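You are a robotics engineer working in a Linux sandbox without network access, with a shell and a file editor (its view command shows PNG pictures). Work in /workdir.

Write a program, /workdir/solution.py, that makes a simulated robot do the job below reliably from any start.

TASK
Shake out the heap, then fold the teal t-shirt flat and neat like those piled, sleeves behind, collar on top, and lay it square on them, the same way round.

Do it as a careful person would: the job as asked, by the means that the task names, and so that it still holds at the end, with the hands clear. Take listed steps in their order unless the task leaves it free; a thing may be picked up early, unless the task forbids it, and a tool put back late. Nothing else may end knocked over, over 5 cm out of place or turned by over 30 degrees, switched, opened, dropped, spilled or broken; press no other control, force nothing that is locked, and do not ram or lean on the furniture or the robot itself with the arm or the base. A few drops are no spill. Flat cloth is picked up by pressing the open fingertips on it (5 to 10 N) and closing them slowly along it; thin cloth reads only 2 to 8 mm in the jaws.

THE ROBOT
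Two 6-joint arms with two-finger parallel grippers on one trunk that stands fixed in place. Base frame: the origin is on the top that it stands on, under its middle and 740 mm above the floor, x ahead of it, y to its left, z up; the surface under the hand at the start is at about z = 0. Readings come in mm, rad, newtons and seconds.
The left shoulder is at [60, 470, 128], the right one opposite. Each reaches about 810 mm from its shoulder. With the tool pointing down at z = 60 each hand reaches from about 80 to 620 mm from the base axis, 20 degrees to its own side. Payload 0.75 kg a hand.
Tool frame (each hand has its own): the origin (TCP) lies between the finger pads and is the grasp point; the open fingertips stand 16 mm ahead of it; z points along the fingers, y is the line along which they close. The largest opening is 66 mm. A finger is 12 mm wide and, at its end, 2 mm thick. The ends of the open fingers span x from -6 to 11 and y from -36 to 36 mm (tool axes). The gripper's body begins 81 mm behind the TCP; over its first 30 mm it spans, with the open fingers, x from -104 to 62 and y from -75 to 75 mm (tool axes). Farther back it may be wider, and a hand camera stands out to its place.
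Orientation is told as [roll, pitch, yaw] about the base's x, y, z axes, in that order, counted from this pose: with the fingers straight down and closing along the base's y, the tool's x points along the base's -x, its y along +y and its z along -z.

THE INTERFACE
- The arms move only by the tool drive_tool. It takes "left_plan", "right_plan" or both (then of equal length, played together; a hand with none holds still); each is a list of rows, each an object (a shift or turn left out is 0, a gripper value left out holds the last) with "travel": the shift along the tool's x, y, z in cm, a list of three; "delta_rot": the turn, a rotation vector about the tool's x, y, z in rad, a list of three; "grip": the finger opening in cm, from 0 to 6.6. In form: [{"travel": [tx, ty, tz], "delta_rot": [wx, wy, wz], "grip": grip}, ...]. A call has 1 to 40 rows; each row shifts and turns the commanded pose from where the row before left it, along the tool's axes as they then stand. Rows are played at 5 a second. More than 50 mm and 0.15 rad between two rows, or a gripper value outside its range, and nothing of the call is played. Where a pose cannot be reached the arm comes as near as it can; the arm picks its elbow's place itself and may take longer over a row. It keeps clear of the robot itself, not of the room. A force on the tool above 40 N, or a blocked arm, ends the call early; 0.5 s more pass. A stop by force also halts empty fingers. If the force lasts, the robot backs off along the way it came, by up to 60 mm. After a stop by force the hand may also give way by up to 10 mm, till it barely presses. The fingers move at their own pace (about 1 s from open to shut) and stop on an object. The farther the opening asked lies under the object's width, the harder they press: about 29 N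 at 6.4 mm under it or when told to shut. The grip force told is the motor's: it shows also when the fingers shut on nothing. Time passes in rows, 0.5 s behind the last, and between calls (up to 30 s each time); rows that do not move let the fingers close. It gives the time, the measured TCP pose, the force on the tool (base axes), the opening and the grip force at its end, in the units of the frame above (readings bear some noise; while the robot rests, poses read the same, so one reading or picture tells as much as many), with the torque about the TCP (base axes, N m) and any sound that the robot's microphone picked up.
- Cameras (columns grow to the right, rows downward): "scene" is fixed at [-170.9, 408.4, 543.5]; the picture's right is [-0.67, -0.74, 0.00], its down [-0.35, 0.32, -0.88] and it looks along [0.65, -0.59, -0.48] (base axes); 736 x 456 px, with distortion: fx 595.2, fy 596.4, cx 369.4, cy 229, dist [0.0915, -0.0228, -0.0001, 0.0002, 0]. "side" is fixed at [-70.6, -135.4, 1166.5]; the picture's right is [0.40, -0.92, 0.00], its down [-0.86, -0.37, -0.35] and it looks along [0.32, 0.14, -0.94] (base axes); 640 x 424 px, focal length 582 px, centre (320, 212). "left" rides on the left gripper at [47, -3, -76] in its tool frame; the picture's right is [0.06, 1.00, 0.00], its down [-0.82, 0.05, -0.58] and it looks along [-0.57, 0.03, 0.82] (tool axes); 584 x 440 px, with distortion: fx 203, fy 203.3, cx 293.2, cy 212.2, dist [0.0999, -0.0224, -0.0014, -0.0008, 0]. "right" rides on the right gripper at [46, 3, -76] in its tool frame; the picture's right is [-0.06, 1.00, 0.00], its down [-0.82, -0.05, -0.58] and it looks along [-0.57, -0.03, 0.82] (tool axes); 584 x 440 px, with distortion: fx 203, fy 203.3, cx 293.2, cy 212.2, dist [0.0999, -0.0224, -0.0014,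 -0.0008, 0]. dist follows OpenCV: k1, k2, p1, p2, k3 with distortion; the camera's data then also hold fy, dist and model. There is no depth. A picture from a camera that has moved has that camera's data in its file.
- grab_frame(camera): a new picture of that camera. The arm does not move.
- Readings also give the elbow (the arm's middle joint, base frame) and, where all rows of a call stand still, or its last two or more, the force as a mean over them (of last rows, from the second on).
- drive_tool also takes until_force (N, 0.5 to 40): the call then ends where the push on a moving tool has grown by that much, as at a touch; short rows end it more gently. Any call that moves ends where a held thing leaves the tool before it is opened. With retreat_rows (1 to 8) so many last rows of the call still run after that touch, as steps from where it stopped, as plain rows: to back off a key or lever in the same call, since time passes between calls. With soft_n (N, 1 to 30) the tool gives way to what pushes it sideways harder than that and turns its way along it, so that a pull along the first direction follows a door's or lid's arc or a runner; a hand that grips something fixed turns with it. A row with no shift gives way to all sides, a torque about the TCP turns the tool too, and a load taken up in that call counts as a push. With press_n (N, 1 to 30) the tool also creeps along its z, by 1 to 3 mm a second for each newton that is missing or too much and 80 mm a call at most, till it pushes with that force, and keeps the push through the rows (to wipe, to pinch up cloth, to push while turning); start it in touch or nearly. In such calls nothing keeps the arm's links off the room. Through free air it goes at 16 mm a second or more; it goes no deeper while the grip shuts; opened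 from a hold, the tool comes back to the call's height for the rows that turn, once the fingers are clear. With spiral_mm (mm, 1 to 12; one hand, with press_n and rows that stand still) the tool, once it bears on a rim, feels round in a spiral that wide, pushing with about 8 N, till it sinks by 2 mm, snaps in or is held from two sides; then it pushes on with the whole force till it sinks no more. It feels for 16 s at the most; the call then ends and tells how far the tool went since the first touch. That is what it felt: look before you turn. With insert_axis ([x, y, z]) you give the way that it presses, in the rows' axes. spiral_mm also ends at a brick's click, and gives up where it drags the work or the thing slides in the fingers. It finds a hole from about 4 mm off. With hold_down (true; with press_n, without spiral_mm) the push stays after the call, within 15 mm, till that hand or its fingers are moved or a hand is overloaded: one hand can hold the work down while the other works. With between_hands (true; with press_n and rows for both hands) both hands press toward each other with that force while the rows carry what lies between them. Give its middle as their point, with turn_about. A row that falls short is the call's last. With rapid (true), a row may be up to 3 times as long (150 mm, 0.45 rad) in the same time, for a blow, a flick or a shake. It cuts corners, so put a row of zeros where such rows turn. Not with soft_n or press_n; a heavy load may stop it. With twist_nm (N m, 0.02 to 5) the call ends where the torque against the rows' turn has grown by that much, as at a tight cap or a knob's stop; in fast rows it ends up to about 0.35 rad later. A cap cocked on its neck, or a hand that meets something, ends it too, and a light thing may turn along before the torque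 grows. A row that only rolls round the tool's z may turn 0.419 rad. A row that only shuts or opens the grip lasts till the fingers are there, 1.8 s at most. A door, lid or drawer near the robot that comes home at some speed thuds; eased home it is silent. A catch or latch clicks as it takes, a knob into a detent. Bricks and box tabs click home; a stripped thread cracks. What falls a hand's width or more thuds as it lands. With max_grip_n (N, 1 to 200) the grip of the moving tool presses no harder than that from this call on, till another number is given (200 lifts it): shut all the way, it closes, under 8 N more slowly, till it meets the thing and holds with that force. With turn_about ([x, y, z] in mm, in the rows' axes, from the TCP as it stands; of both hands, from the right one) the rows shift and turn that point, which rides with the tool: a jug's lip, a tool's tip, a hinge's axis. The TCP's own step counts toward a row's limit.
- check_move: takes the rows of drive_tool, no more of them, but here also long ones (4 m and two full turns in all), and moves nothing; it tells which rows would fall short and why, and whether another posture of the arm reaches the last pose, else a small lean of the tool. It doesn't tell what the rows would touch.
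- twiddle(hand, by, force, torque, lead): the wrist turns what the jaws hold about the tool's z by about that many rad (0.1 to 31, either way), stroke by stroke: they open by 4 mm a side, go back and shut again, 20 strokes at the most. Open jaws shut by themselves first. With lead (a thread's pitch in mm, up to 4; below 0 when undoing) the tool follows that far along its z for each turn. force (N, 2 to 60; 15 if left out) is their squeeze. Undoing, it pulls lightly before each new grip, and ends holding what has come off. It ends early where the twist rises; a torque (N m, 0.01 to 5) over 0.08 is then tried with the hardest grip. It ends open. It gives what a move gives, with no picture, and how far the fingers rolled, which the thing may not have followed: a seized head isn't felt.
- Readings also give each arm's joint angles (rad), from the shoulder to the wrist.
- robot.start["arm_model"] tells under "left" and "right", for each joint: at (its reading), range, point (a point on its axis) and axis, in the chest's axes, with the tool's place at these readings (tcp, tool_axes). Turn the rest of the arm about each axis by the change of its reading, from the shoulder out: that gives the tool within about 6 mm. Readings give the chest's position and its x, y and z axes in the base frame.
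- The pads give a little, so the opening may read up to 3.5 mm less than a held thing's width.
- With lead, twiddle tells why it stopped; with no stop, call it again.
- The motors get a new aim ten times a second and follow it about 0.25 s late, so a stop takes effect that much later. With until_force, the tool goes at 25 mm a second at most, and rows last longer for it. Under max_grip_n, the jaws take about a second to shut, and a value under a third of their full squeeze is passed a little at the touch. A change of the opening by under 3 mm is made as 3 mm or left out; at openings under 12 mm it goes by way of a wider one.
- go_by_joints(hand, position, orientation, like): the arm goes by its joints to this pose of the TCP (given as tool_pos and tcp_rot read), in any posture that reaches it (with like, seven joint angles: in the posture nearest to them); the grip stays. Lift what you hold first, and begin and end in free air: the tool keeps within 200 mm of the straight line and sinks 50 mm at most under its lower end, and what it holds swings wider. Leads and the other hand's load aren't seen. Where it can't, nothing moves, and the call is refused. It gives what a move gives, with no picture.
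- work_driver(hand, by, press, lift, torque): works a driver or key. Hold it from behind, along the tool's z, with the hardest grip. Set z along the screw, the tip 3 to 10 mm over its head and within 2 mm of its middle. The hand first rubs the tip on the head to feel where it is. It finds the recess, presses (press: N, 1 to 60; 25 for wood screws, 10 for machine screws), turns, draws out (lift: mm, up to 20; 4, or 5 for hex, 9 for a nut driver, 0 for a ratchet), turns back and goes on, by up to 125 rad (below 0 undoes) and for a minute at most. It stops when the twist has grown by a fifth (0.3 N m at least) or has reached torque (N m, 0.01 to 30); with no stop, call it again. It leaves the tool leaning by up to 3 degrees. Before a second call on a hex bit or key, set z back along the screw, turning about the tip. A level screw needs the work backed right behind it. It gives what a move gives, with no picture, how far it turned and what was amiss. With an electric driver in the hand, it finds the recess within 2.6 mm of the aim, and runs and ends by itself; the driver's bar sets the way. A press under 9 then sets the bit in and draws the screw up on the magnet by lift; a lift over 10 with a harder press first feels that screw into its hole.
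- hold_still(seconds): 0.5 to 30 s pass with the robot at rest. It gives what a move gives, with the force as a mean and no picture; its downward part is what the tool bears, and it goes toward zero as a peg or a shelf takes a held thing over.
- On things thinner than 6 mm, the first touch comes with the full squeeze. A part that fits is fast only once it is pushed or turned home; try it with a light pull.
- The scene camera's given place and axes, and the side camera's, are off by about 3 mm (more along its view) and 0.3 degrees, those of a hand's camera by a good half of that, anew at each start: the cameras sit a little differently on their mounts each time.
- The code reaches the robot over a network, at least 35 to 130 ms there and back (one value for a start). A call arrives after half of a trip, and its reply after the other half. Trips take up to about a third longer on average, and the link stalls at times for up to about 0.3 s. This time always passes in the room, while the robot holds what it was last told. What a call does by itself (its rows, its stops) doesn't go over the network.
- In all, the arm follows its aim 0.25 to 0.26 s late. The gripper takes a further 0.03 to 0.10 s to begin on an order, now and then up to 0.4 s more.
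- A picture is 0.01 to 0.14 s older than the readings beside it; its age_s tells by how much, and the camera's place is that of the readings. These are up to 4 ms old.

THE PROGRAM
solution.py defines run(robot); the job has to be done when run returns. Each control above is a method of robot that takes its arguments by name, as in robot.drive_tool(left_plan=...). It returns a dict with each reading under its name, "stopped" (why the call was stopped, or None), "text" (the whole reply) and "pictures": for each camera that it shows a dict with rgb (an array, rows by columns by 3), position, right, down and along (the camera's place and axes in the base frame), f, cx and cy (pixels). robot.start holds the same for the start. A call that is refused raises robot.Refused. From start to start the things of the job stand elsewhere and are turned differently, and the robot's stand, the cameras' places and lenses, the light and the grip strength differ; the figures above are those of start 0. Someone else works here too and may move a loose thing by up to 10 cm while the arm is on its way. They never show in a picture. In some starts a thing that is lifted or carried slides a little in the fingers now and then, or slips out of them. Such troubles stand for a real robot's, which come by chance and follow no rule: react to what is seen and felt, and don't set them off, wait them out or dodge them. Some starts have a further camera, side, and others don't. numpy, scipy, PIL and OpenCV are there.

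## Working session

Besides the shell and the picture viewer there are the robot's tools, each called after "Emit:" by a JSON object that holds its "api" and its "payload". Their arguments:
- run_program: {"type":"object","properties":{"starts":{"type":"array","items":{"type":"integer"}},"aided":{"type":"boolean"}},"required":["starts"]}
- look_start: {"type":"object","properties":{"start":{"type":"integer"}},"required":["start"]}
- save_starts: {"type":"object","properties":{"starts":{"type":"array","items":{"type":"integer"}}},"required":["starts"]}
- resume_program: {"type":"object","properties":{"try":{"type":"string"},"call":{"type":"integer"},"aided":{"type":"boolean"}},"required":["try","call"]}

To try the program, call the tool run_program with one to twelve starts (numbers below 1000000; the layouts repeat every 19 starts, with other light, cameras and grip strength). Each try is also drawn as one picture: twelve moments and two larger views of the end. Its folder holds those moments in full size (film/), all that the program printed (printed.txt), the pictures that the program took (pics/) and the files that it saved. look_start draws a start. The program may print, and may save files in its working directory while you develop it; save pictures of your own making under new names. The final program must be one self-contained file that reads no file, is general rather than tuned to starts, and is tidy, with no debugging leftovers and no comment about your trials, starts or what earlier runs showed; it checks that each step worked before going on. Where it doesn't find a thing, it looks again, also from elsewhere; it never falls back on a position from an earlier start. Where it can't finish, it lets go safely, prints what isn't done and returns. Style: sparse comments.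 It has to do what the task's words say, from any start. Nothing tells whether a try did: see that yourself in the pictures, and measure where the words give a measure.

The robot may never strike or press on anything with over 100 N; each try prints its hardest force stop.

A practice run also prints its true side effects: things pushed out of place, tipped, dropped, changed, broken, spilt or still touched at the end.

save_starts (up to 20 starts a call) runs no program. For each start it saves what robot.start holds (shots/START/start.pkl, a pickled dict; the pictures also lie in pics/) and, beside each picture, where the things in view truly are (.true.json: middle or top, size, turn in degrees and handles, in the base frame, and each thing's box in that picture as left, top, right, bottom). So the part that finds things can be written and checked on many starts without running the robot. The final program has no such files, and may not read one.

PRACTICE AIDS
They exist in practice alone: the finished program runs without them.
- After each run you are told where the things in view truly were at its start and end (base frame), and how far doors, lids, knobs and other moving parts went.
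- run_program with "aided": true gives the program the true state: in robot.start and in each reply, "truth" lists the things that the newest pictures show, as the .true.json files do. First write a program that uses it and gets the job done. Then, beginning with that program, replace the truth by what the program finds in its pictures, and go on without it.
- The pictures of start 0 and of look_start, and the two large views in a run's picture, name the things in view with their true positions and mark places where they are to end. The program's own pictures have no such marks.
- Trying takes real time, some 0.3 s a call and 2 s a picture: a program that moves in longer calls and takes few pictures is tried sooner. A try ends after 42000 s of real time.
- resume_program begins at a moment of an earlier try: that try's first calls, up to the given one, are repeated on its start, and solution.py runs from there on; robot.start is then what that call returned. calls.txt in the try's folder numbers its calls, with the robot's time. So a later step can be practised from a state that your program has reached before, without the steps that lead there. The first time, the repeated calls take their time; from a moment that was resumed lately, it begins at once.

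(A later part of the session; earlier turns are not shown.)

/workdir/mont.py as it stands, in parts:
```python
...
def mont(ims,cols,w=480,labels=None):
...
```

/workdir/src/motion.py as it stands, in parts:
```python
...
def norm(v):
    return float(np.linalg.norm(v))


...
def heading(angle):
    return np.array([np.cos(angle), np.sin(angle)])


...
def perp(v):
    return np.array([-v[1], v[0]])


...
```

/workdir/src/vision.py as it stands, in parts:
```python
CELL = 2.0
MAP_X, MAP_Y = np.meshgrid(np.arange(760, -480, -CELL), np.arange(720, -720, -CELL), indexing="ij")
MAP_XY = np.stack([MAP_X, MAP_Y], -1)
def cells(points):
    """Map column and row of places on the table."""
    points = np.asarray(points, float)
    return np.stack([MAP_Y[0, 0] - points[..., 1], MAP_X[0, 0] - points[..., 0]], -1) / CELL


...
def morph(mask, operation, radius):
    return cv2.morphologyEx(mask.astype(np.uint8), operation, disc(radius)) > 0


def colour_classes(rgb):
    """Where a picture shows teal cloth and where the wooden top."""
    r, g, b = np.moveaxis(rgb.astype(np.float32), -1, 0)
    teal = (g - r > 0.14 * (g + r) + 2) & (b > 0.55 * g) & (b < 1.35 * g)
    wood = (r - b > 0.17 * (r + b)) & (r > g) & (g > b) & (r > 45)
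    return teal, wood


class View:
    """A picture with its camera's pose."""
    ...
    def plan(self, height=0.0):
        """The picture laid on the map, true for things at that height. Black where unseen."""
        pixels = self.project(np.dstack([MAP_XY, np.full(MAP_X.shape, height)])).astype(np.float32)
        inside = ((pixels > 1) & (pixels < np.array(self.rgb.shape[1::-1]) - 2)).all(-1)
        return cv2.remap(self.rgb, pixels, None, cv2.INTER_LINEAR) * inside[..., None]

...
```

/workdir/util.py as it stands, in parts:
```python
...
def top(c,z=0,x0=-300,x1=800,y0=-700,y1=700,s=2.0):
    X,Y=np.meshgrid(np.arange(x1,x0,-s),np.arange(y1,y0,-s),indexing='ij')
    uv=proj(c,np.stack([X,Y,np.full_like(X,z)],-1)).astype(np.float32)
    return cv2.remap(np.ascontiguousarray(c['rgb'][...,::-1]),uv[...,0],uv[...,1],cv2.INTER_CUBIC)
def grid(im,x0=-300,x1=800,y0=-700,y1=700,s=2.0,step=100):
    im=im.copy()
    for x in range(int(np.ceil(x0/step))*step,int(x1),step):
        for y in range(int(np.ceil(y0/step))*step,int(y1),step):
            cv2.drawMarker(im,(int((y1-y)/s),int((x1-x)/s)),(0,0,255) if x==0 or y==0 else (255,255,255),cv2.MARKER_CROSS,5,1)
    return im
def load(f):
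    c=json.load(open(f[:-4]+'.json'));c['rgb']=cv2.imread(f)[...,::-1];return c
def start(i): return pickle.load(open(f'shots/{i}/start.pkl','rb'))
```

```bash
cd /workdir; cat src/vision.py; cat src/dbg.py
```

```text
CELL = 2.0
MAP_X, MAP_Y = np.meshgrid(np.arange(760, -480, -CELL), np.arange(720, -720, -CELL), indexing="ij")
MAP_XY = np.stack([MAP_X, MAP_Y], -1)


def cells(points):
    """Map column and row of places on the table."""
    points = np.asarray(points, float)
    return np.stack([MAP_Y[0, 0] - points[..., 1], MAP_X[0, 0] - points[..., 0]], -1) / CELL


def places(pixels):
    pixels = np.asarray(pixels, float)
    return np.stack([MAP_X[0, 0] - CELL * pixels[..., 1], MAP_Y[0, 0] - CELL * pixels[..., 0]], -1)


def disc(radius):
    size = 2 * int(round(radius / CELL)) + 1
    return cv2.getStructuringElement(cv2.MORPH_ELLIPSE, (size, size))


def morph(mask, operation, radius):
    return cv2.morphologyEx(mask.astype(np.uint8), operation, disc(radius)) > 0


def colour_classes(rgb):
    """Where a picture shows teal cloth and where the wooden top."""
    r, g, b = np.moveaxis(rgb.astype(np.float32), -1, 0)
    teal = (g - r > 0.14 * (g + r) + 2) & (b > 0.55 * g) & (b < 1.35 * g)
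    wood = (r - b > 0.17 * (r + b)) & (r > g) & (g > b) & (r > 45)
    return teal, wood


class View:
    """A picture with its camera's pose."""

    def __init__(self, picture):
        self.rgb = np.ascontiguousarray(picture["rgb"])
        self.position = np.array(picture["position"], float)
        self.axes = np.array([picture["right"], picture["down"], picture["along"]], float).T
        self.focal = np.array([picture["f"], picture.get("fy", picture["f"])], float)
        self.centre = np.array([picture["cx"], picture["cy"]], float)
        self.dist = picture.get("dist", [0.0] * 5)

    def moved(self, rotation, shift, mount=np.zeros(6)):
        view = object.__new__(View)
        view.__dict__.update(self.__dict__)
        view.position = rotation @ (self.position + self.axes @ mount[3:]) + shift
        view.axes = rotation @ self.axes @ turn(mount[:3])
        return view

    def remounted(self, mount):
        return self.moved(np.eye(3), 0.0, mount)

    def project(self, points):
        d = (np.asarray(points, float) - self.position) @ self.axes
        depth = np.maximum(d[..., 2], 1e-3)
        x, y = d[..., 0] / depth, d[..., 1] / depth
        k1, k2, p1, p2, k3 = self.dist
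        behind = x * x + y * y > 3.0
        r2 = np.minimum(x * x + y * y, 3.0)
        gain = 1 + r2 * (k1 + r2 * (k2 + r2 * k3))
        pixels = np.stack([x * gain + 2 * p1 * x * y + p2 * (r2 + 2 * x * x),
                           y * gain + 2 * p2 * x * y + p1 * (r2 + 2 * y * y)], -1) * self.focal + self.centre
        pixels[behind] = -99.0
        return pixels

    def plan(self, height=0.0):
        """The picture laid on the map, true for things at that height. Black where unseen."""
        pixels = self.project(np.dstack([MAP_XY, np.full(MAP_X.shape, height)])).astype(np.float32)
        inside = ((pixels > 1) & (pixels < np.array(self.rgb.shape[1::-1]) - 2)).all(-1)
        return cv2.remap(self.rgb, pixels, None, cv2.INTER_LINEAR) * inside[..., None]

    def slant(self):
        return np.linalg.norm(MAP_XY - self.position[:2], axis=-1) / self.position[2]


def grain(view, most_slant=1.6):
    """The fine pattern of the table top on the map, and where it is seen."""
    plan = view.plan()
    seen = morph(morph(colour_classes(plan)[1], cv2.MORPH_CLOSE, 10), cv2.MORPH_ERODE, 5) & (view.slant() < most_slant)
    weight = seen.astype(np.float32)
    light = np.log(cv2.cvtColor(plan, cv2.COLOR_RGB2GRAY).astype(np.float32) + 5) * weight
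    fine, coarse = (cv2.GaussianBlur(light, (0, 0), s) / (cv2.GaussianBlur(weight, (0, 0), s) + 1e-3) for s in (0.8, 5))
    return (fine - coarse) * weight, weight


def grain_matches(reference, view, search, half=22):
    """Pixels of view and the places on the table that they show."""
    pattern, seen = grain(view)
    usable = np.minimum(*(cv2.blur(m, (2 * half + 1,) * 2) for m in (seen, reference[1]))) > 0.75
    edge = half + search
    here, there = [], []
    for v, u in np.argwhere(usable[edge:-edge:14, edge:-edge:14]) * 14 + edge:
        score = cv2.matchTemplate(reference[0][v - edge:v + edge + 1, u - edge:u + edge + 1],
                                  pattern[v - half:v + half + 1, u - half:u + half + 1], cv2.TM_CCOEFF_NORMED)
        j, i = np.unravel_index(score.argmax(), score.shape)
        if score[j, i] < 0.45 or min(i, j) == 0 or max(i, j) == 2 * search:
            continue
        s = score[j - 1:j + 2, i - 1:i + 2].astype(float)
        mixed = (s[0, 2] + s[2, 0] - s[0, 0] - s[2, 2]) / 4
        sharpness = np.array([[2 * s[1, 1] - s[1, 0] - s[1, 2], mixed], [mixed, 2 * s[1, 1] - s[0, 1] - s[2, 1]]])
        if np.linalg.eigvalsh(sharpness)[0] > 0.002:
            fraction = np.linalg.solve(sharpness, [(s[1, 2] - s[1, 0]) / 2, (s[2, 1] - s[0, 1]) / 2])
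            here.append([u, v])
            there.append([u + i - search, v + j - search] + np.clip(fraction, -1, 1))
    if len(here) < 12:
        return None
    here, there = (np.pad(places(p), ((0, 0), (0, 1))) for p in (here, there))
    return view.project(here), there


def register(reference, view, searches=(22, 8, 4), spread=(0.08, 20.0)):
    """The change of view's pose that lays its table pattern on the reference, with the matches."""
    mount, scale = np.zeros(6), np.repeat(spread, 3)
    for search in searches:
        found = grain_matches(reference, view.remounted(mount), search)
        if found is None:
            return None
        pixels, points = found
        for tolerance in (8, 3, 1.5) if search > 4 else (1,):
            mount = least_squares(lambda x: np.r_[(view.remounted(x).project(points) - pixels).ravel(), x / scale],
                                  mount, loss="cauchy", f_scale=tolerance, x_scale=scale).x
    good = np.linalg.norm(view.remounted(mount).project(points) - pixels, axis=1) < 2.0
    if good.sum() < 12 or good.mean() < 0.6:
        return None
    return mount, pixels[good], points[good]


def hand_view(arm, view, joints, errors=None, mount=None):
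    rotation, shift = arm.correction(joints, arm.errors if errors is None else errors)
    return view.moved(rotation, shift, arm.mount if mount is None else mount)


def fit_arm(arm, samples):
    """Joint offsets and camera mount from pictures matched to the table."""
    spread = np.array([0.015, 0.008, 0.008, 0.05, 0.05, 0.05, 6, 6, 3, 0.004, 0.004, 0.004, 1.5, 1.5, 1.5])

    def misfit(x):
        parts = [(hand_view(arm, view, joints, x[:9], x[9:]).project(points) - pixels).ravel() / np.sqrt(len(pixels) / 6)
                 for view, joints, pixels, points in samples]
        return np.concatenate(parts + [x / spread])

    x = least_squares(misfit, np.r_[arm.errors, arm.mount], x_scale=spread, loss="soft_l1").x
    arm.errors, arm.mount = x[:9], x[9:]


import time, pickle, json
T0=time.time()
np.set_printoptions(precision=1,suppress=True,linewidth=200)
def log(*a):
    with open('log.txt','a') as f: print(*a,file=f)
def truth(m):
    t=[t for t in m.reply.get('truth',[]) if t['name']=='teal t-shirt']
    return t[0] if t else None
def show(m,tag,arms=None):
    r=m.reply
    log(f"[{tag}] real {time.time()-T0:.0f} t {r['time']} stop {r['stopped']}",*[f"| {a.name[0]} {a.tip} err {a.true_tip()-a.tip} F {a.force} open {a.opening}" for a in arms or m.arms])
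def snap(m,tag,cams=('side','scene')):
    for c in cams:
        p=m.robot.grab_frame(camera=c)['pictures'][c]
        cv2.imwrite(f'{tag}_{c}.png',p['rgb'][...,::-1])
        json.dump({k:(np.asarray(v).tolist()) for k,v in p.items() if k!='rgb'},open(f'{tag}_{c}.json','w'))
def pinch(m,spec,z=-8,hover=55,tag=None):
    m.go({a:[dict(tip=at(p,hover+50),yaw=a.yaw_closing(d,p),lean=np.array(l,float),grip=g),dict(tip=at(p,25)),dict(tip=at(p,z),speed=80)] for a,(p,d,l,g) in spec.items()});show(m,'pressed',list(spec))
    if tag: snap(m,tag+'0',[a.name for a in spec])
    m.go({a:[dict(grip=0,rows=6,tip=a.tip-[0,0,1.5]),dict(rows=1)] for a in spec});show(m,'shut',list(spec))
    if tag: snap(m,tag+'1',[a.name for a in spec])
def park(m,arms=None):
    m.go({a:[dict(tip=at(a.tip,max(a.tip[2],110))),dict(tip=np.array([300,a.shoulder[1]*1.05,260.]),yaw=0,lean=np.zeros(2),grip=66)] for a in arms or m.arms})
def cal11(m):
    L,R=m.arms
    L.errors=np.array([0.00777, -0.00249, -0.00383, -0.02264, 0.03371, 0.01798, 7.73003, 2.19137, -0.85221]);L.mount=np.array([0.00047, 0.00033, -0.00017, 2.90758, -0.48898, -1.254])
    R.errors=np.array([0.0011, -0.0011, 0.00068, -0.00435, -0.00726, 0.0227, 0.29249, 2.11813, 0.44577]);R.mount=np.array([-0.00243, -0.00109, -0.00092, 0.99259, 0.93897, 1.07086])
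def pinch2(m,spec,tag=None,rows=1,base=0):
    m.go({a:[dict(tip=at(p,90),yaw=a.yaw_closing(d,p),lean=np.array(l,float),grip=g),dict(tip=at(p,base+30),speed=150)] for a,(p,d,l,g) in spec.items()});show(m,'hover',list(spec))
    for a in spec:
        e=a.true_tip()-a.tip;e[2]=0
        a.command=(a.command[0]+e,a.command[1])
    m.go({a:[dict(tip=at(p,base+3-np.clip(12*(a.distance(p)/550)**2,5,15)),speed=80)] for a,(p,d,l,g) in spec.items()});show(m,'pressed',list(spec))
    if tag: snap(m,tag+'0',[a.name for a in spec])
    m.go({a:[dict(grip=0,rows=rows)] for a in spec});show(m,'shut',list(spec))
def fold1(m,a,p,q,tag,h,zend=14,sweep=30,g=45,l0=.0,l1=.5,rows=1):
    p,q=np.array(p,float),np.array(q,float);u=unit(q-p)
    pinch2(m,{a:(p,u,u*l0,g)},tag,rows)
    m.go({a:[dict(tip=at(p+(q-p)*(1-np.cos(t))/2,zend*t/np.pi+h*np.sin(t)**.8+4),lean=u*(l0+(-l1-l0)*t/np.pi)) for t in np.linspace(0,np.pi-1e-6,7)[1:]]},speed=160);show(m,'over',[a]);snap(m,tag+'1',['scene',a.name])
    m.go({a:[dict(grip=25),dict(tip=at(q+u*sweep,zend+6),speed=100),dict(tip=at(q+u*sweep,100))]})
def mask_of(m,tag,near=(300,0)):
    snap(m,tag,['side']);c=json.load(open(tag+'_side.json'));c['rgb']=cv2.imread(tag+'_side.png')[...,::-1]
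    t=ndimage.binary_fill_holes(morph(colour_classes(View(c).plan(3))[0],cv2.MORPH_OPEN,2))
    lab,n=ndimage.label(t);u,v=cells(near).astype(int)
    return MAP_XY[lab==lab[v,u]]
def extreme(P,d,w=3):
    s=P@unit(d);return P[s>s.max()-w].mean(0)
```

```bash
cd /workdir; cat src/e5.py; cat src/e7.py; cat util.py ort.py mont.py stack.py
```

```text
def run(robot):
    m=Mover(robot);L,R=m.arms
    m.go({a:[dict(tip=np.array([260,a.side*620,280.]),yaw=a.side*.6,lean=UPRIGHT)] for a in m.arms})
    V=lambda c:View(robot.grab_frame(camera=c)['pictures'][c])
    ref=grain(V('side'));S={L:[],R:[]}
    for x,y,z,yaw,lx,ly in [(300,260,230,-.9,-.1,.2),(250,170,190,-2.0,.1,.2),(330,160,210,-2.3,-.1,-.25),(150,190,190,-1.2,-.25,.1),(200,160,200,0.,-.3,-.3)]:
        m.go({a:[dict(tip=np.array([x,y*a.side,z]),yaw=yaw*a.side,lean=np.array([lx,ly*a.side])),dict(rows=1)] for a in m.arms})
        for a in m.arms:
            v=V(a.name);j=a.joints(*a.reading);g=register(ref,hand_view(a,v,j))
            log(a.name,g and len(g[1]))
            if g: S[a].append((v,j,g[1],g[2]))
    for a in m.arms:
        fit_arm(a,S[a]);log(a.name,np.degrees(a.errors[:6]),a.errors[6:],a.errors.round(5).tolist(),a.mount.round(5).tolist())
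    t=[t for t in robot.start['truth'] if t['name']=='teal t-shirt'][0];c=np.array(t['centre'][:2]);oc=np.array(t['own_corners'])[:,:2]
    a,b=oc[2],oc[3]
    if a[1]<b[1]:a,b=b,a
    d=unit(a-b)
    pinch(m,{L:(a-d*3,perp(d),-d*.3,45),R:(b+d*3,perp(d),d*.3,45)},hover=80)
    two=lambda pts,w,**k:{x:[dict(tip=np.array([px,x.side*w,pz],float),**k) for px,pz in pts] for x in m.arms}
    m.go({x:[dict(tip=at(x.tip,150)),dict(tip=np.array([260,x.side*100,400.]),yaw=-x.side*np.pi/2,lean=np.array([0,-.5*x.side])),dict(tip=np.array([260,x.side*115,400.]))] for x in m.arms});show(m,'up')
    m.go(two([(260,400)],270),until_force=10);show(m,'taut');log(m.reply['text'][:200])
    snap(m,'a')
    w=(L.true_tip()[1]-R.true_tip()[1])/2-15
    m.go(two([(260,400)],w))
    m.go(two([(320,380),(200,400),(320,380),(260,400)],w),speed=600,rapid=True)
    m.go(two([(440,340),(420,270),(330,170),(220,80),(150,35)],w));show(m,'laid')
    m.go({a:[dict(grip=50)] for a in m.arms})
    park(m);snap(m,'b')
    oc=np.array(truth(m)['own_corners'])[:,:2];a,b=oc[0],oc[1];log(truth(m))
    if a[1]<b[1]:a,b=b,a
    d=unit(a-b);n=perp(d)
    pinch(m,{L:(a-d*14+n*2,n,(0,0),45),R:(b+d*14+n*2,n,(0,0),45)},tag='p')
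    m.go(two([(380,100),(300,300),(300,490)],138));show(m,'up');snap(m,'c',('scene','left','right'))
    m.go(two([(360,470),(240,470),(360,470),(300,490)],138),speed=600,rapid=True);show(m,'shaken')
    m.go(two([(520,440),(490,380),(420,290)],138));m.go(two([(270,150),(150,60),(100,22),(88,14)],138,lean=np.array([.6,0])));show(m,'laid')
    snap(m,'q',('scene','left','right'))
    m.go({a:[dict(grip=30),dict(tip=a.tip+[-25,0,20])] for a in m.arms})
    park(m);show(m,'park');snap(m,'d');log(truth(m))

def run(robot):
    m=Mover(robot);L,R=m.arms;cal11(m)
    P=mask_of(m,'s');ax=unit([434,14]);n=perp(ax);o=np.array([96,0.])
    for a,s in((L,1),(R,-1)):
        tip=extreme(P,n*s);v=(tip-o)@n*s;p=tip-n*s*8;q=p-n*s*(2*(v-8-90)-4);log(tip,v,p,q)
        fold1(m,a,p,q,'a'+a.name[0],95,zend=14);park(m,[a]);P=mask_of(m,'b'+a.name[0])
    s=(P-o)@ax;lo,hi=s.min(),s.max();mid=P[s<lo+30].mean(0);v=(mid-o)@n;top=(P[(s>hi-90)&(s<hi-40)].mean(0)-o)@n
    log(lo,hi,v,top)
    fold1(m,R,o+ax*(lo+4)+n*v,o+ax*(hi-30)+n*top,'c',140,zend=22,l1=-.2);park(m);snap(m,'d')
import cv2,numpy as np,pickle,json
from mont import mont
def proj(c,P):
    P=np.asarray(P,float)
    d=P-np.asarray(c['position'])
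    x=d@np.asarray(c['right']);y=d@np.asarray(c['down']);z=d@np.asarray(c['along'])
    ok=z>1;z=np.where(ok,z,1);x=x/z;y=y/z
    k=c.get('dist')
    r2=x*x+y*y
    if k is not None:
        ok&=r2<3.2
        g=1+k[0]*r2+k[1]*r2*r2+k[4]*r2**3
        x,y=x*g+2*k[2]*x*y+k[3]*(r2+2*x*x),y*g+k[2]*(r2+2*y*y)+2*k[3]*x*y
    u=c['f']*x+c['cx'];v=c.get('fy',c['f'])*y+c['cy']
    return np.stack([np.where(ok,u,-99),np.where(ok,v,-99)],-1)
def top(c,z=0,x0=-300,x1=800,y0=-700,y1=700,s=2.0):
    X,Y=np.meshgrid(np.arange(x1,x0,-s),np.arange(y1,y0,-s),indexing='ij')
    uv=proj(c,np.stack([X,Y,np.full_like(X,z)],-1)).astype(np.float32)
    return cv2.remap(np.ascontiguousarray(c['rgb'][...,::-1]),uv[...,0],uv[...,1],cv2.INTER_CUBIC)
def grid(im,x0=-300,x1=800,y0=-700,y1=700,s=2.0,step=100):
    im=im.copy()
    for x in range(int(np.ceil(x0/step))*step,int(x1),step):
        for y in range(int(np.ceil(y0/step))*step,int(y1),step):
            cv2.drawMarker(im,(int((y1-y)/s),int((x1-x)/s)),(0,0,255) if x==0 or y==0 else (255,255,255),cv2.MARKER_CROSS,5,1)
    return im
def load(f):
    c=json.load(open(f[:-4]+'.json'));c['rgb']=cv2.imread(f)[...,::-1];return c
def start(i): return pickle.load(open(f'shots/{i}/start.pkl','rb'))
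from util import *
import sys
# ort.py out x0 x1 y0 y1 s cols files...
o=sys.argv[1];x0,x1,y0,y1,s=map(float,sys.argv[2:7]);cols=int(sys.argv[7]);k=dict(x0=x0,x1=x1,y0=y0,y1=y1,s=s)
ims=[]
for f in sys.argv[8:]:
    z=3
    if ':' in f: f,z=f.split(':');z=float(z)
    ims.append(grid(top(load(f),z,**k),**k,step=50))
cv2.imwrite(o,mont(ims,cols,ims[0].shape[1],[f.split('/')[-1][:14] for f in sys.argv[8:]]))
import cv2,numpy as np,sys
def mont(ims,cols,w=480,labels=None):
    out=[]
    h=max(int(i.shape[0]*w/i.shape[1]) for i in ims)
    for k,i in enumerate(ims):
        j=cv2.resize(i,(w,int(i.shape[0]*w/i.shape[1])),interpolation=cv2.INTER_AREA if w<i.shape[1] else cv2.INTER_CUBIC)
        c=np.zeros((h,w,3),np.uint8);c[:j.shape[0]]=j
        if labels: cv2.putText(c,str(labels[k]),(5,18),0,0.55,(0,255,255),2)
        out.append(c)
    while len(out)%cols: out.append(np.zeros_like(out[0]))
    return np.vstack([np.hstack(out[i:i+cols]) for i in range(0,len(out),cols)])
if __name__=='__main__':
    o,cols,w=sys.argv[1],int(sys.argv[2]),int(sys.argv[3]);fs=sys.argv[4:]
    cv2.imwrite(o,mont([cv2.imread(f) for f in fs],cols,w,[f[-22:-4] for f in fs]))
import cv2,numpy as np,sys
ims=[cv2.imread(f) for f in sys.argv[2:]];w=max(i.shape[1] for i in ims)
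cv2.imwrite(sys.argv[1],np.vstack([np.pad(i,((0,0),(0,w-i.shape[1]),(0,0))) for i in ims]))
```

View /workdir/start0/pics/000_side.png

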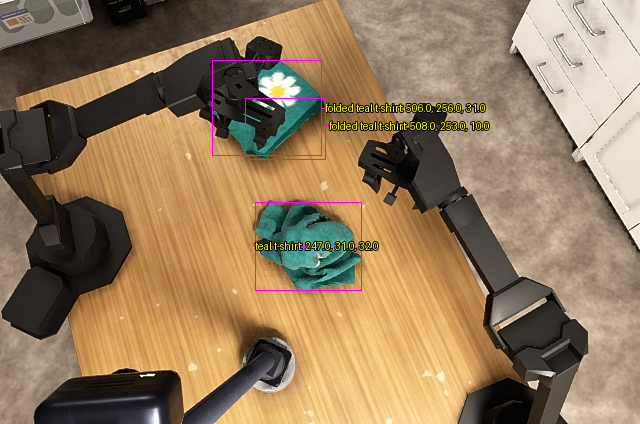

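View /workdir/start0/pics/000_scene.png

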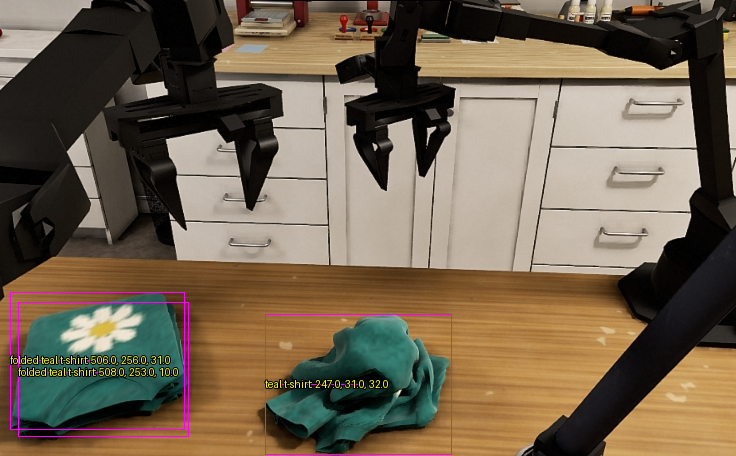

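```bash
cd /workdir; ls runs/009_start11; cat runs/009_start11/log.txt; cat runs/007_start11/calls.txt | cut -c1-150 | tail -20; cat shots/0/pics/*side.true.json | head -80
```

```text
al0_left.json
al0_left.png
al1_left.json
al1_left.png
al1_scene.json
al1_scene.png
ar0_right.json
ar0_right.png
ar1_right.json
ar1_right.png
ar1_scene.json
ar1_scene.png
bl_side.json
bl_side.png
br_side.json
br_side.png
c0_right.json
c0_right.png
c1_right.json
c1_right.png
c1_scene.json
c1_scene.png
calls.txt
d_scene.json
d_scene.png
d_side.json
d_side.png
film
film.png
log.txt
pics
printed.txt
s_side.json
s_side.png
solution.py
[425.3 238.5] 227.8052593745165 [425.5 230.5] [433.8 -24.9]
[hover] real 4 t 84.9 stop None | l [425.5 230.5  30. ] err [ 4.4 -0.6  4.7] F [ 1.2 -1.9  4.3] open 45.3
[pressed] real 8 t 86.1 stop None | l [425.5 230.5  -4.6] err [2.1 1.  8.2] F [ 3.  -2.2 11.8] open 45.3
[shut] real 21 t 87.6 stop None | l [425.5 230.5  -4.6] err [ 1.3 -4.7  8. ] F [ 7.6 -6.3 12.1] open 2.5
[over] real 49 t 91.2 stop None | l [433.8 -24.9  18. ] err [ 1.3  5.  -2.6] F [-11.2  19.5   1.1] open 2.2
[ 422.7 -226.7] 237.0809819605782 [ 422.4 -218.7] [413.6  55.3]
[hover] real 69 t 100.2 stop None | r [ 422.4 -218.7   30. ] err [ 5.7 -0.7  7.7] F [2.1 1.8 5. ] open 44.3
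[pressed] real 73 t 101.4 stop None | r [ 422.4 -218.7   -4.7] err [ 2.3 -0.5  8.7] F [ 3.4  2.2 10.8] open 44.3
[shut] real 84 t 102.9 stop None | r [ 422.4 -218.7   -4.7] err [-0.2  4.   8.6] F [2.7 2.5 9.7] open 3.4
[over] real 111 t 106.5 stop None | r [413.6  55.3  18. ] err [-0.4 -7.1 -1. ] F [ -6.8 -12.5   1.8] open 3.1
-4.8361941016437076 437.57884231672267 -31.75759873892542 -6.691401316671887
[hover] real 148 t 117.3 stop None | r [ 96.2 -31.8  30. ] err [-0.4 -0.9  2.8] F [-0.9  2.4  4.2] open 45.0
[pressed] real 152 t 118.5 stop None | r [ 96.2 -31.8  -4.7] err [-0.2 -0.4  9.4] F [0.8 2.1 5.3] open 45.0
[shut] real 164 t 120.0 stop None | r [ 96.2 -31.8  -4.7] err [-0.4 -0.4  8.7] F [-0.5  0.7  4.7] open 0.0
[over] real 176 t 124.8 stop None | r [503.6   6.5  26. ] err [-2.3 -3.8  9. ] F [-7.4 -7.8  2.1] open 0.0
31 61.4 s drive_tool
32 61.5 s grab_frame
33 61.6 s grab_frame
34 64.8 s drive_tool
35 64.9 s grab_frame
36 65.0 s grab_frame
37 68.7 s drive_tool
38 68.8 s grab_frame
39 68.9 s grab_frame
40 69.0 s grab_frame
41 70.4 s drive_tool
42 73.4 s drive_tool
43 76.4 s drive_tool
44 76.5 s grab_frame
45 76.6 s grab_frame
46 76.8 s grab_frame
47 78.6 s drive_tool
48 82.3 s drive_tool
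49 82.4 s grab_frame
50 82.5 s grab_frame
{"time_s": 0.0, "things": [{"name": "teal t-shirt", "centre": [247.0, 31.0, 32.0], "corners": [[308.0, 143.0, 8.0], [219.0, 136.0, 2.0], [216.0, -87.0, 4.0], [272.0, -79.0, 4.0]], "top_z": 111.0, "own_corners": [[301.0, -27.0, 1.0], [249.0, 23.0, 1.0], [292.0, 132.0, 1.0], [223.0, -60.0, 1.0]], "lies_open": 0.21, "neck": [212.0, 110.0, 5.0], "box": [255, 202, 361, 290]}, {"name": "folded teal t-shirt", "centre": [506.0, 256.0, 31.0], "size": [189.0, 229.0, 21.0], "yaw": 69.0, "tilt": 0, "foot_top_z": [21.0, 42.0], "box": [212, 60, 321, 155]}, {"name": "folded teal t-shirt", "centre": [508.0, 253.0, 10.0], "size": [189.0, 229.0, 21.0], "yaw": 67.0, "tilt": 0, "foot_top_z": [-2.0, 22.0], "box": [245, 98, 325, 159]}]}
```

```bash
cd /workdir; cat > lay.py <<'E'
from util import *
import json,glob
k=dict(x0=-400,x1=760,y0=-700,y1=700,s=4.4)
ims=[]
for i in range(19):
    s=start(i);a=top(s['pictures']['side'],0,**k);b=top(s['pictures']['scene'],0,**k)
    im=np.where(a.sum(-1,keepdims=True)>0,a,b//2+b//4)
    im=grid(im,**k,step=100)
    T={}
    for f in glob.glob(f'shots/{i}/pics/*.true.json'):
        for t in json.load(open(f))['things']:
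            if t['name'].startswith('folded') and t['centre'][2]>20:T=t
    if T:
        c=np.array(T['centre'][:2]);p=np.radians(T['yaw']);f=np.array([np.sin(p),-np.cos(p)]);n=np.array([-f[1],f[0]])
        P=np.array([c+f*114*a_+n*94*b_ for a_,b_ in((1,1),(1,-1),(-1,-1),(-1,1))])
        px=lambda P:np.stack([(700-P[...,1])/4.4,(760-P[...,0])/4.4],-1).astype(np.int32)
        cv2.polylines(im,[px(P)],True,(0,0,255),1);cv2.circle(im,tuple(px(c+f*114).tolist()),4,(0,0,255),-1)
        print(i,T['centre'],T['yaw'])
    ims.append(im)
cv2.imwrite('v/a.png',mont(ims,5,ims[0].shape[1],list(range(19))))
E
python lay.py; cat runs/009_start11/calls.txt | tail -42 | tr '\n' ';'; python ort.py v/b.png 30 600 -280 280 1.4 3 runs/009_start11/s_side.png runs/009_start11/bl_side.png runs/009_start11/br_side.png
```

```text
0 [506.0, 256.0, 31.0] 69.0
1 [520.0, 136.0, 31.0] 43.0
2 [473.0, 191.0, 31.0] 47.0
4 [301.0, -481.0, 31.0] -92.0
5 [273.0, 273.0, 31.0] 104.0
6 [308.0, 139.0, 31.0] 28.0
7 [485.0, 283.0, 31.0] 42.0
8 [493.0, 154.0, 31.0] 79.0
9 [50.0, 224.0, 31.0] 145.0
10 [359.0, 337.0, 31.0] 98.0
11 [368.0, 384.0, 31.0] 110.0
12 [249.0, 295.0, 31.0] 73.0
14 [344.0, 372.0, 31.0] 74.0
16 [421.0, 180.0, 31.0] 60.0
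17 [425.0, 170.0, 31.0] 51.0
18 [299.0, 149.0, 31.0] 68.0
39 68.9 s grab_frame;40 69.0 s grab_frame;41 70.4 s drive_tool;42 73.4 s drive_tool;43 76.4 s drive_tool;44 76.5 s grab_frame;45 76.6 s grab_frame;46 76.8 s grab_frame;47 78.6 s drive_tool;48 82.3 s drive_tool;49 82.4 s grab_frame;50 84.9 s drive_tool;51 86.1 s drive_tool;52 86.2 s grab_frame;53 87.6 s drive_tool;54 91.2 s drive_tool;55 91.3 s grab_frame;56 91.5 s grab_frame;57 93.4 s drive_tool;58 97.4 s drive_tool;59 97.5 s grab_frame;60 100.2 s drive_tool;61 101.4 s drive_tool;62 101.5 s grab_frame;63 102.9 s drive_tool;64 106.5 s drive_tool;65 106.6 s grab_frame;66 106.7 s grab_frame;67 109.5 s drive_tool;68 113.7 s drive_tool;69 113.8 s grab_frame;70 117.3 s drive_tool;71 118.5 s drive_tool;72 118.6 s grab_frame;73 120.0 s drive_tool;74 124.8 s drive_tool;75 124.9 s grab_frame;76 125.0 s grab_frame;77 127.5 s drive_tool;78 132.1 s drive_tool;79 132.2 s grab_frame;80 132.3 s grab_frame;
```

View /workdir/v/a.png

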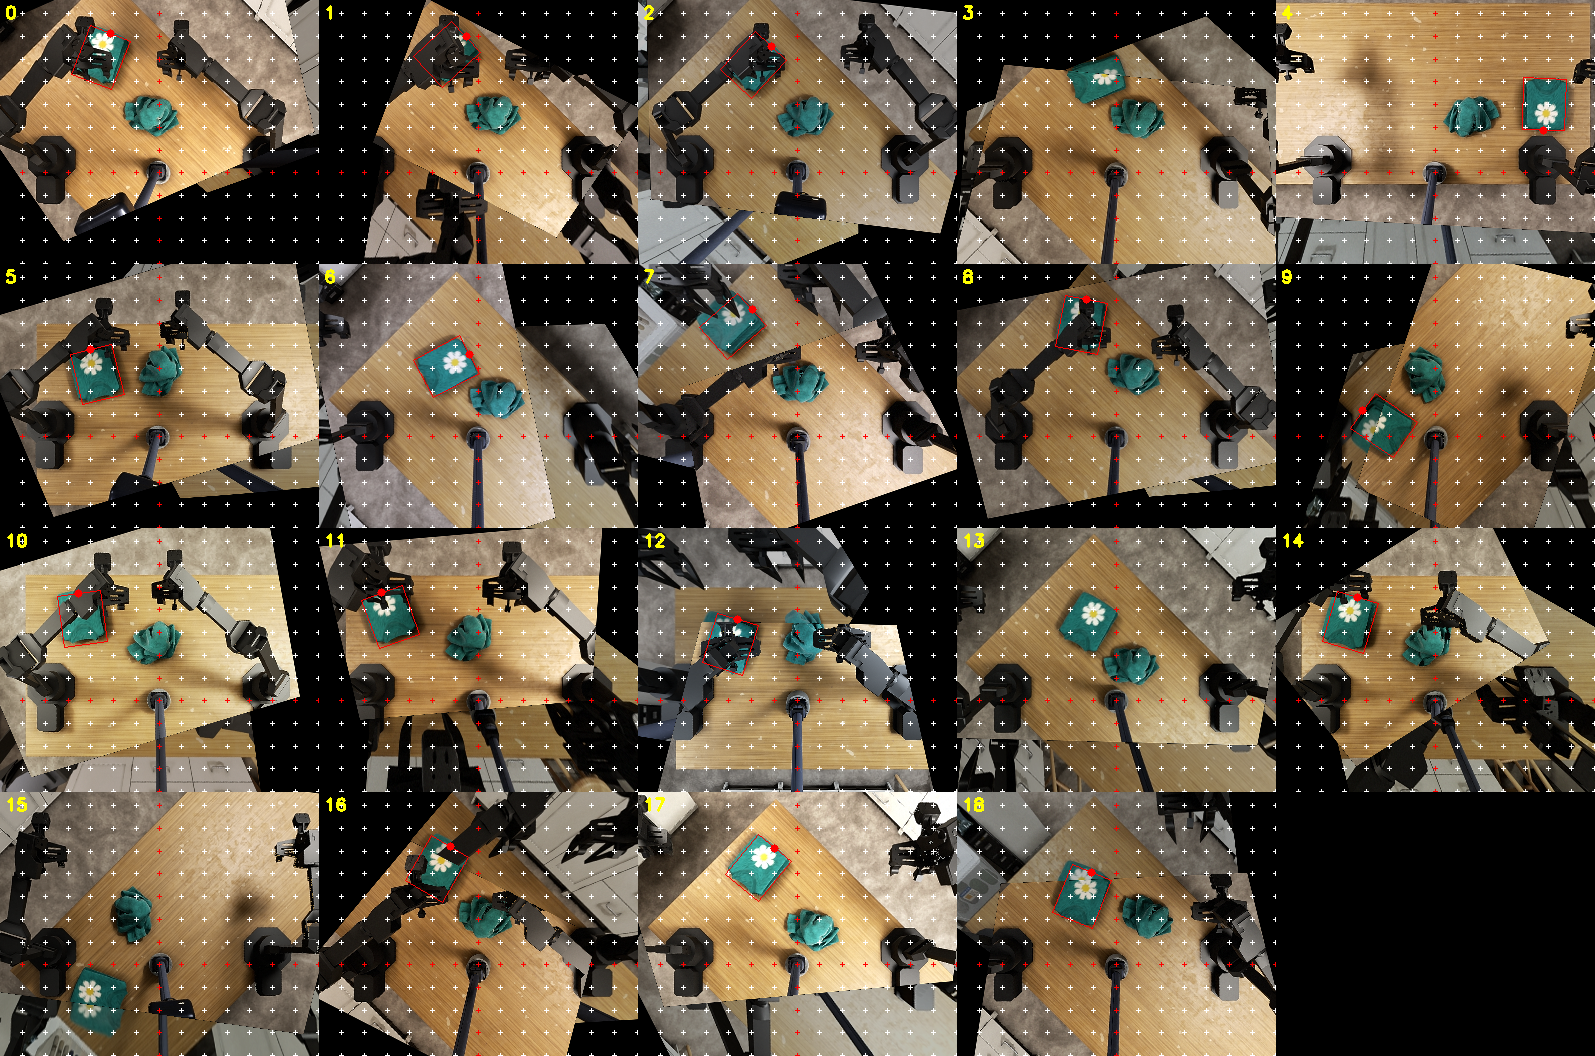

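View /workdir/v/b.png

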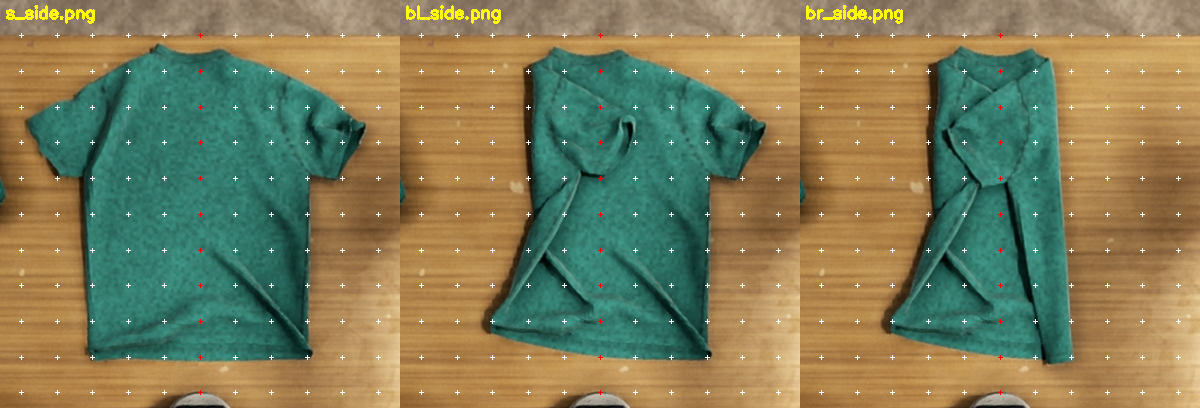

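```bash
cd /workdir; cat > lay2.py <<'E'
exec(open('src/motion.py').read());exec(open('src/vision.py').read())
from util import start,mont
import glob,json,pickle
ims=[];out={}
for i in range(19):
    votes=np.zeros(MAP_X.shape,bool);pic=np.zeros(MAP_X.shape+(3,),np.uint8)
    for j in (i,i+19):
        s=start(j)
        for c in ('scene','side'):
            v=View(s['pictures'][c]);p=v.plan();t,w=colour_classes(p)
            r,g,b=np.moveaxis(p.astype(float),-1,0);q=(r-b)/(r+b+1);ref=np.median(q[w&(np.hypot(MAP_X-100,MAP_Y)<300)])
            w=morph(w&(q>ref*.75),cv2.MORPH_OPEN,8);lab,n=ndimage.label(w)
            k=np.unique(lab[(np.hypot(MAP_X-50,MAP_Y)<300)&w]);votes|=np.isin(lab,k)
            pic=np.where(p.sum(-1,keepdims=True)>0,p,pic)
    P=MAP_XY[votes].astype(np.float32);best=None
    for a in (0,np.pi/4):
        u=heading(a);n=perp(u);lo=np.percentile(P@u,[.02,99.98]);lo2=np.percentile(P@n,[.02,99.98]);A=np.diff(lo)[0]*np.diff(lo2)[0]
        if best is None or A<best[0]:best=(A,a,lo,lo2)
    _,a,l1,l2=best;u=heading(a);n=perp(u);C=np.array([u*l1[x]+n*l2[y] for x,y in((0,0),(0,1),(1,1),(1,0))])
    print(i,round(np.degrees(a)),l1.round(),l2.round(),np.diff(l1).round(),np.diff(l2).round());out[i]=C
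    pic=np.ascontiguousarray(pic[...,::-1]);cv2.polylines(pic,[cells(C).astype(np.int32)],True,(0,0,255),3);ims.append(pic)
pickle.dump(out,open('tables.pkl','wb'))
cv2.imwrite('v/a.png',mont(ims,7,220,list(range(19))))
E
python lay2.py; python - <<'E'
import pickle,numpy as np
s=pickle.load(open('/workdir/shots/0/start.pkl','rb'))
for k,v in s['arm_model']['left'].items(): print(k,np.round(v,2).tolist())
E
```

```text
0 45 [-322.  768.] [-461.  348.] [1090.] [809.]
1 45 [-687.  636.] [-477.  358.] [1324.] [834.]
2 45 [-331.  693.] [-453.  354.] [1024.] [806.]
3 45 [-638.  590.] [-455.  362.] [1228.] [817.]
4 0 [-60. 750.] [-690.  718.] [810.] [1408.]
5 0 [-304.  504.] [-718.  536.] [808.] [1254.]
6 45 [-699.  587.] [-467.  359.] [1286.] [826.]
7 45 [-259.  706.] [-454.  365.] [964.] [819.]
8 45 [-342.  682.] [-454.  351.] [1024.] [805.]
9 45 [-352.  455.] [-798.  375.] [808.] [1172.]
10 0 [-252.  554.] [-446.  580.] [806.] [1026.]
11 0 [-262.  552.] [-470.  580.] [814.] [1050.]
12 0 [-298.  504.] [-718.  536.] [802.] [1254.]
13 45 [-651.  593.] [-454.  368.] [1243.] [822.]
14 0 [-282.  550.] [-482.  552.] [832.] [1034.]
15 45 [-365.  457.] [-765.  478.] [822.] [1243.]
16 45 [-584.  701.] [-454.  348.] [1286.] [802.]
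17 45 [-478.  600.] [-453.  352.] [1078.] [805.]
18 45 [-482.  593.] [-457.  346.] [1075.] [803.]
at [0.88, 0.14, 0.0, 1.18, 0.0, 1.83, 0.87]
range [[-3.05, 3.05], [-1.82, 1.22], [0.0, 0.0], [0.03, 3.11], [-3.05, 3.05], [-1.83, 2.2], [-3.05, 3.05]]
point [[60.0, 470.0, -48.0], [60.0, 470.0, 0.0], [60.0, 470.0, 0.0], [125.2, 391.8, 288.4], [249.4, 242.8, 337.4], [311.4, 168.3, 361.8], [310.1, 169.5, 257.1]]
axis [[0.0, 0.0, -1.0], [0.77, 0.64, 0.0], [0.0, 0.0, 0.0], [0.77, 0.64, 0.0], [-0.62, 0.74, -0.24], [0.77, 0.64, -0.0], [0.01, -0.01, 1.0]]Traceback (most recent call last):
  File "<stdin>", line 3, in <module>
    return _wrapfunc(a, 'round', decimals=decimals, out=out)
    return _wrapit(obj, method, *args, **kwds)
    result = getattr(arr, method)(*args, **kwds)
numpy._core._exceptions._UFuncOutputCastingError: Cannot cast ufunc 'multiply' output from dtype('float64') to dtype('bool') with casting rule 'same_kind'
```

View /workdir/v/a.png

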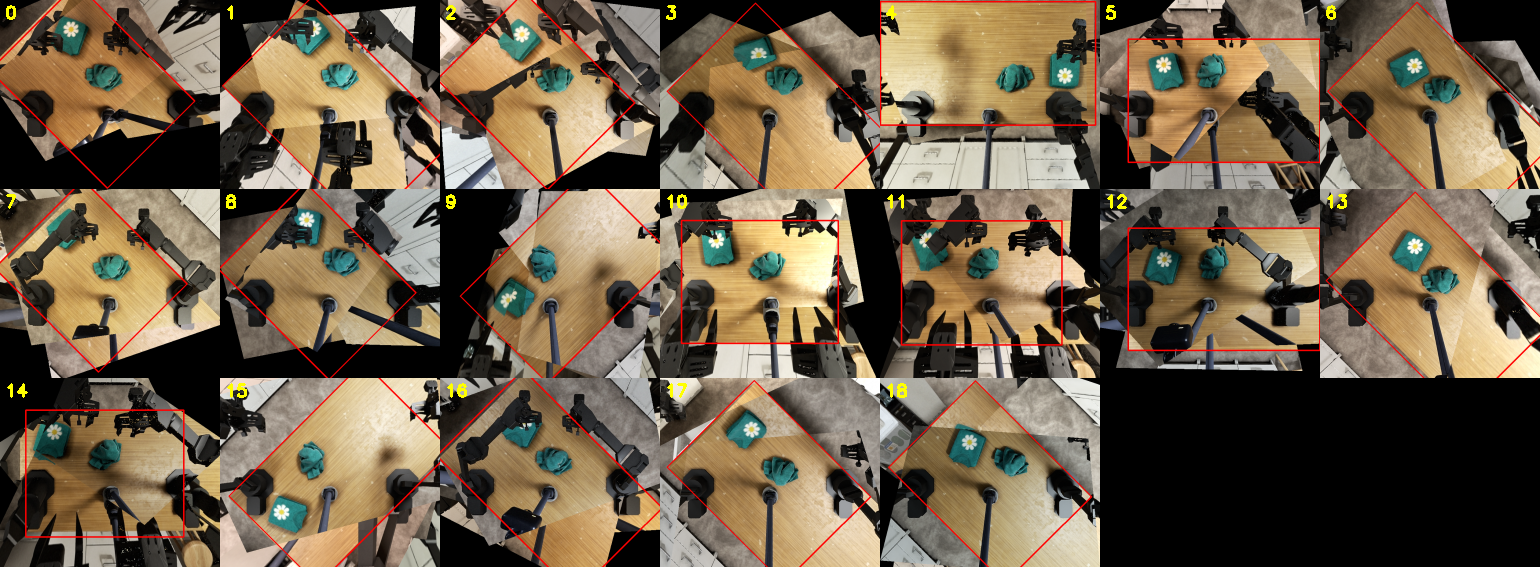

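```bash
cd /workdir; cat > lay3.py <<'E'
exec(open('src/motion.py').read());exec(open('src/vision.py').read())
from util import start,mont
import glob,json,pickle
T=pickle.load(open('tables.pkl','rb'));piles={}
for i in range(19):
    for j in (i,i+19):
        for f in glob.glob(f'shots/{j}/pics/*.true.json'):
            for t in json.load(open(f))['things']:
                if t['name'].startswith('folded') and t['centre'][2]>20:piles[i]=(np.array(t['centre'][:2]),np.radians(t['yaw']))
print({i:(piles[i][0],round(np.degrees(piles[i][1]))) for i in (3,13,15) if i in piles})
piles.setdefault(3,(np.array([400.,90]),.9));piles.setdefault(13,(np.array([333.,121]),np.radians(59)));piles.setdefault(15,(np.array([-150.,280]),1.4))
pickle.dump(piles,open('piles.pkl','wb'))
half=[(0,0),(0,80),(0,158),(70,158),(140,158),(200,158),(255,158),(258,200),(330,235),(385,158),(422,90),(440,52)]
O=np.array(half+[(a,-b) for a,b in half[:0:-1]],float)
O=np.concatenate([O[k]+(O[(k+1)%len(O)]-O[k])*np.array([[0],[.33],[.67]]) for k in range(len(O))])
allow=np.where(O[:,0]>380,(O[:,0]-380)*.8,0)
ims=[]
for i in range(19):
    tab=np.zeros(MAP_X.shape,np.uint8);cv2.fillPoly(tab,[cells(T[i]).astype(np.int32)],1)
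    ob=(np.hypot(MAP_X,MAP_Y)<52)|(np.hypot(MAP_X-60,abs(MAP_Y)-470)<105)|((abs(MAP_X+100)<100)&(abs(abs(MAP_Y)-470)<55))
    c,p=piles[i];f=np.array([np.sin(p),-np.cos(p)]);ob|=(abs((MAP_XY-c)@f)<114)&(abs((MAP_XY-c)@perp(f))<94)
    sd=lambda m:(ndimage.distance_transform_edt(m)-ndimage.distance_transform_edt(~m))*CELL
    de,do=sd(tab>0),sd(~ob);best=(-1e9,)
    for th in np.radians(np.arange(-180,180,5)):
        a=heading(th);n=perp(a);H=MAP_XY[50:-150:5,150:-150:5].reshape(-1,2)
        P=H[:,None]+O[:,:1]*a+O[:,1:]*n;q=np.clip(cells(P).round().astype(int),0,[719,619])
        cl=np.minimum((de[q[...,1],q[...,0]]+allow).min(1),do[q[...,1],q[...,0]].min(1))
        s=np.sign(n[1]) or 1
        short=np.zeros(len(H))
        for sh,sg in (((60,470),s),((60,-470),-s)):
            short=np.maximum(short,np.linalg.norm(H+n*sg*145+a*440-sh,axis=1)-720);short=np.maximum(short,3*(np.linalg.norm(H+n*sg*145-sh,axis=1)-640))
        sc=np.minimum(cl,25)-.12*short-.002*np.linalg.norm(H+a*220-(300,0),axis=1);k=sc.argmax()
        if sc[k]>best[0]:best=(sc[k],th,H[k],cl[k],short[k],P[k])
    print(i,round(np.degrees(best[1])),best[2],'clear',round(best[3]),'short',round(best[4]))
    im=np.dstack([tab*90+ob*100]*3).astype(np.uint8);cv2.polylines(im,[cells(best[5]).astype(np.int32)],True,(0,255,255),4);ims.append(im)
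cv2.imwrite('v/a.png',mont(ims,7,200,list(range(19))))
E
python lay3.py
```

```text
{13: (array([333., 121.]), 59)}
0 -55 [150. 200.] clear 27 short 0
1 30 [ -30. -110.] clear 27 short 0
2 30 [ -30. -110.] clear 27 short 0
3 -40 [200. 210.] clear 26 short 0
4 -180 [520.   0.] clear 30 short 0
5 -5 [ 80. -20.] clear 26 short 0
6 -55 [200. 250.] clear 27 short 0
7 -50 [150. 190.] clear 26 short 0
8 140 [ 320. -120.] clear 26 short 0
9 50 [ 160. -190.] clear 28 short 0
10 -180 [520.   0.] clear 28 short 0
11 -180 [520.   0.] clear 30 short 0
12 -5 [ 80. -20.] clear 28 short 0
13 -35 [160. 200.] clear 26 short 0
14 -180 [520.   0.] clear 30 short 0
15 15 [100. -70.] clear 27 short 0
16 140 [ 320. -120.] clear 26 short 0
17 140 [ 320. -120.] clear 26 short 0
18 -25 [130. 190.] clear 26 short 0
```

View /workdir/v/a.png

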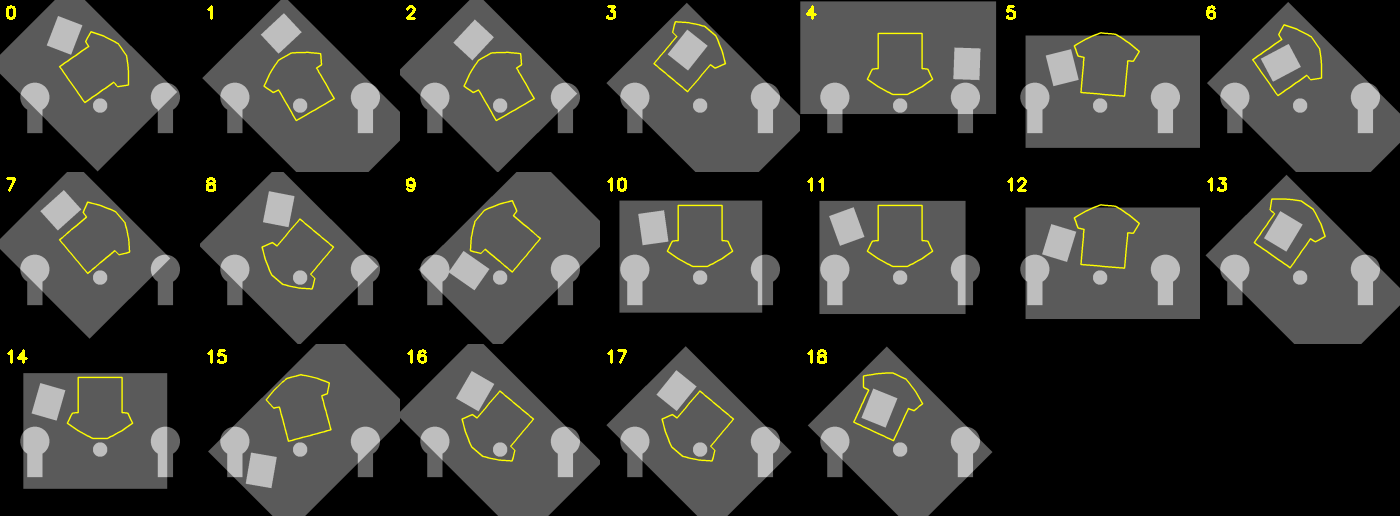

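```bash
cd /workdir; sed -i 's/^allow=/NO=len(O);O=np.r_[O,[(a,b) for a in range(50,400,60) for b in (-100,-33,33,100)]]\nallow=/; s/cells(best\[5\])/cells(best[5][:NO])/; s/np.array(\[400.,90\]),.9/np.array([415.,85]),.5/' lay3.py; python lay3.py
```

```text
{13: (array([333., 121.]), 59)}
0 -55 [150. 200.] clear 27 short 0
1 135 [ -60. -270.] clear 25 short 0
2 55 [ 110. -250.] clear 23 short 2
3 135 [ -60. -270.] clear 25 short 0
4 -180 [520.   0.] clear 30 short 0
5 -5 [ 80. -20.] clear 26 short 0
6 135 [ -60. -270.] clear 25 short 0
7 -50 [150. 190.] clear 26 short 0
8 50 [  70. -260.] clear 12 short 14
9 50 [ 160. -190.] clear 28 short 0
10 -180 [520.   0.] clear 28 short 0
11 -180 [520.   0.] clear 30 short 0
12 -5 [ 80. -20.] clear 28 short 0
13 135 [ -60. -270.] clear 25 short 0
14 -180 [520.   0.] clear 30 short 0
15 15 [100. -70.] clear 27 short 0
16 135 [ -60. -270.] clear 25 short 0
17 130 [ -90. -260.] clear 27 short 0
18 130 [ -90. -260.] clear 27 short 0
```

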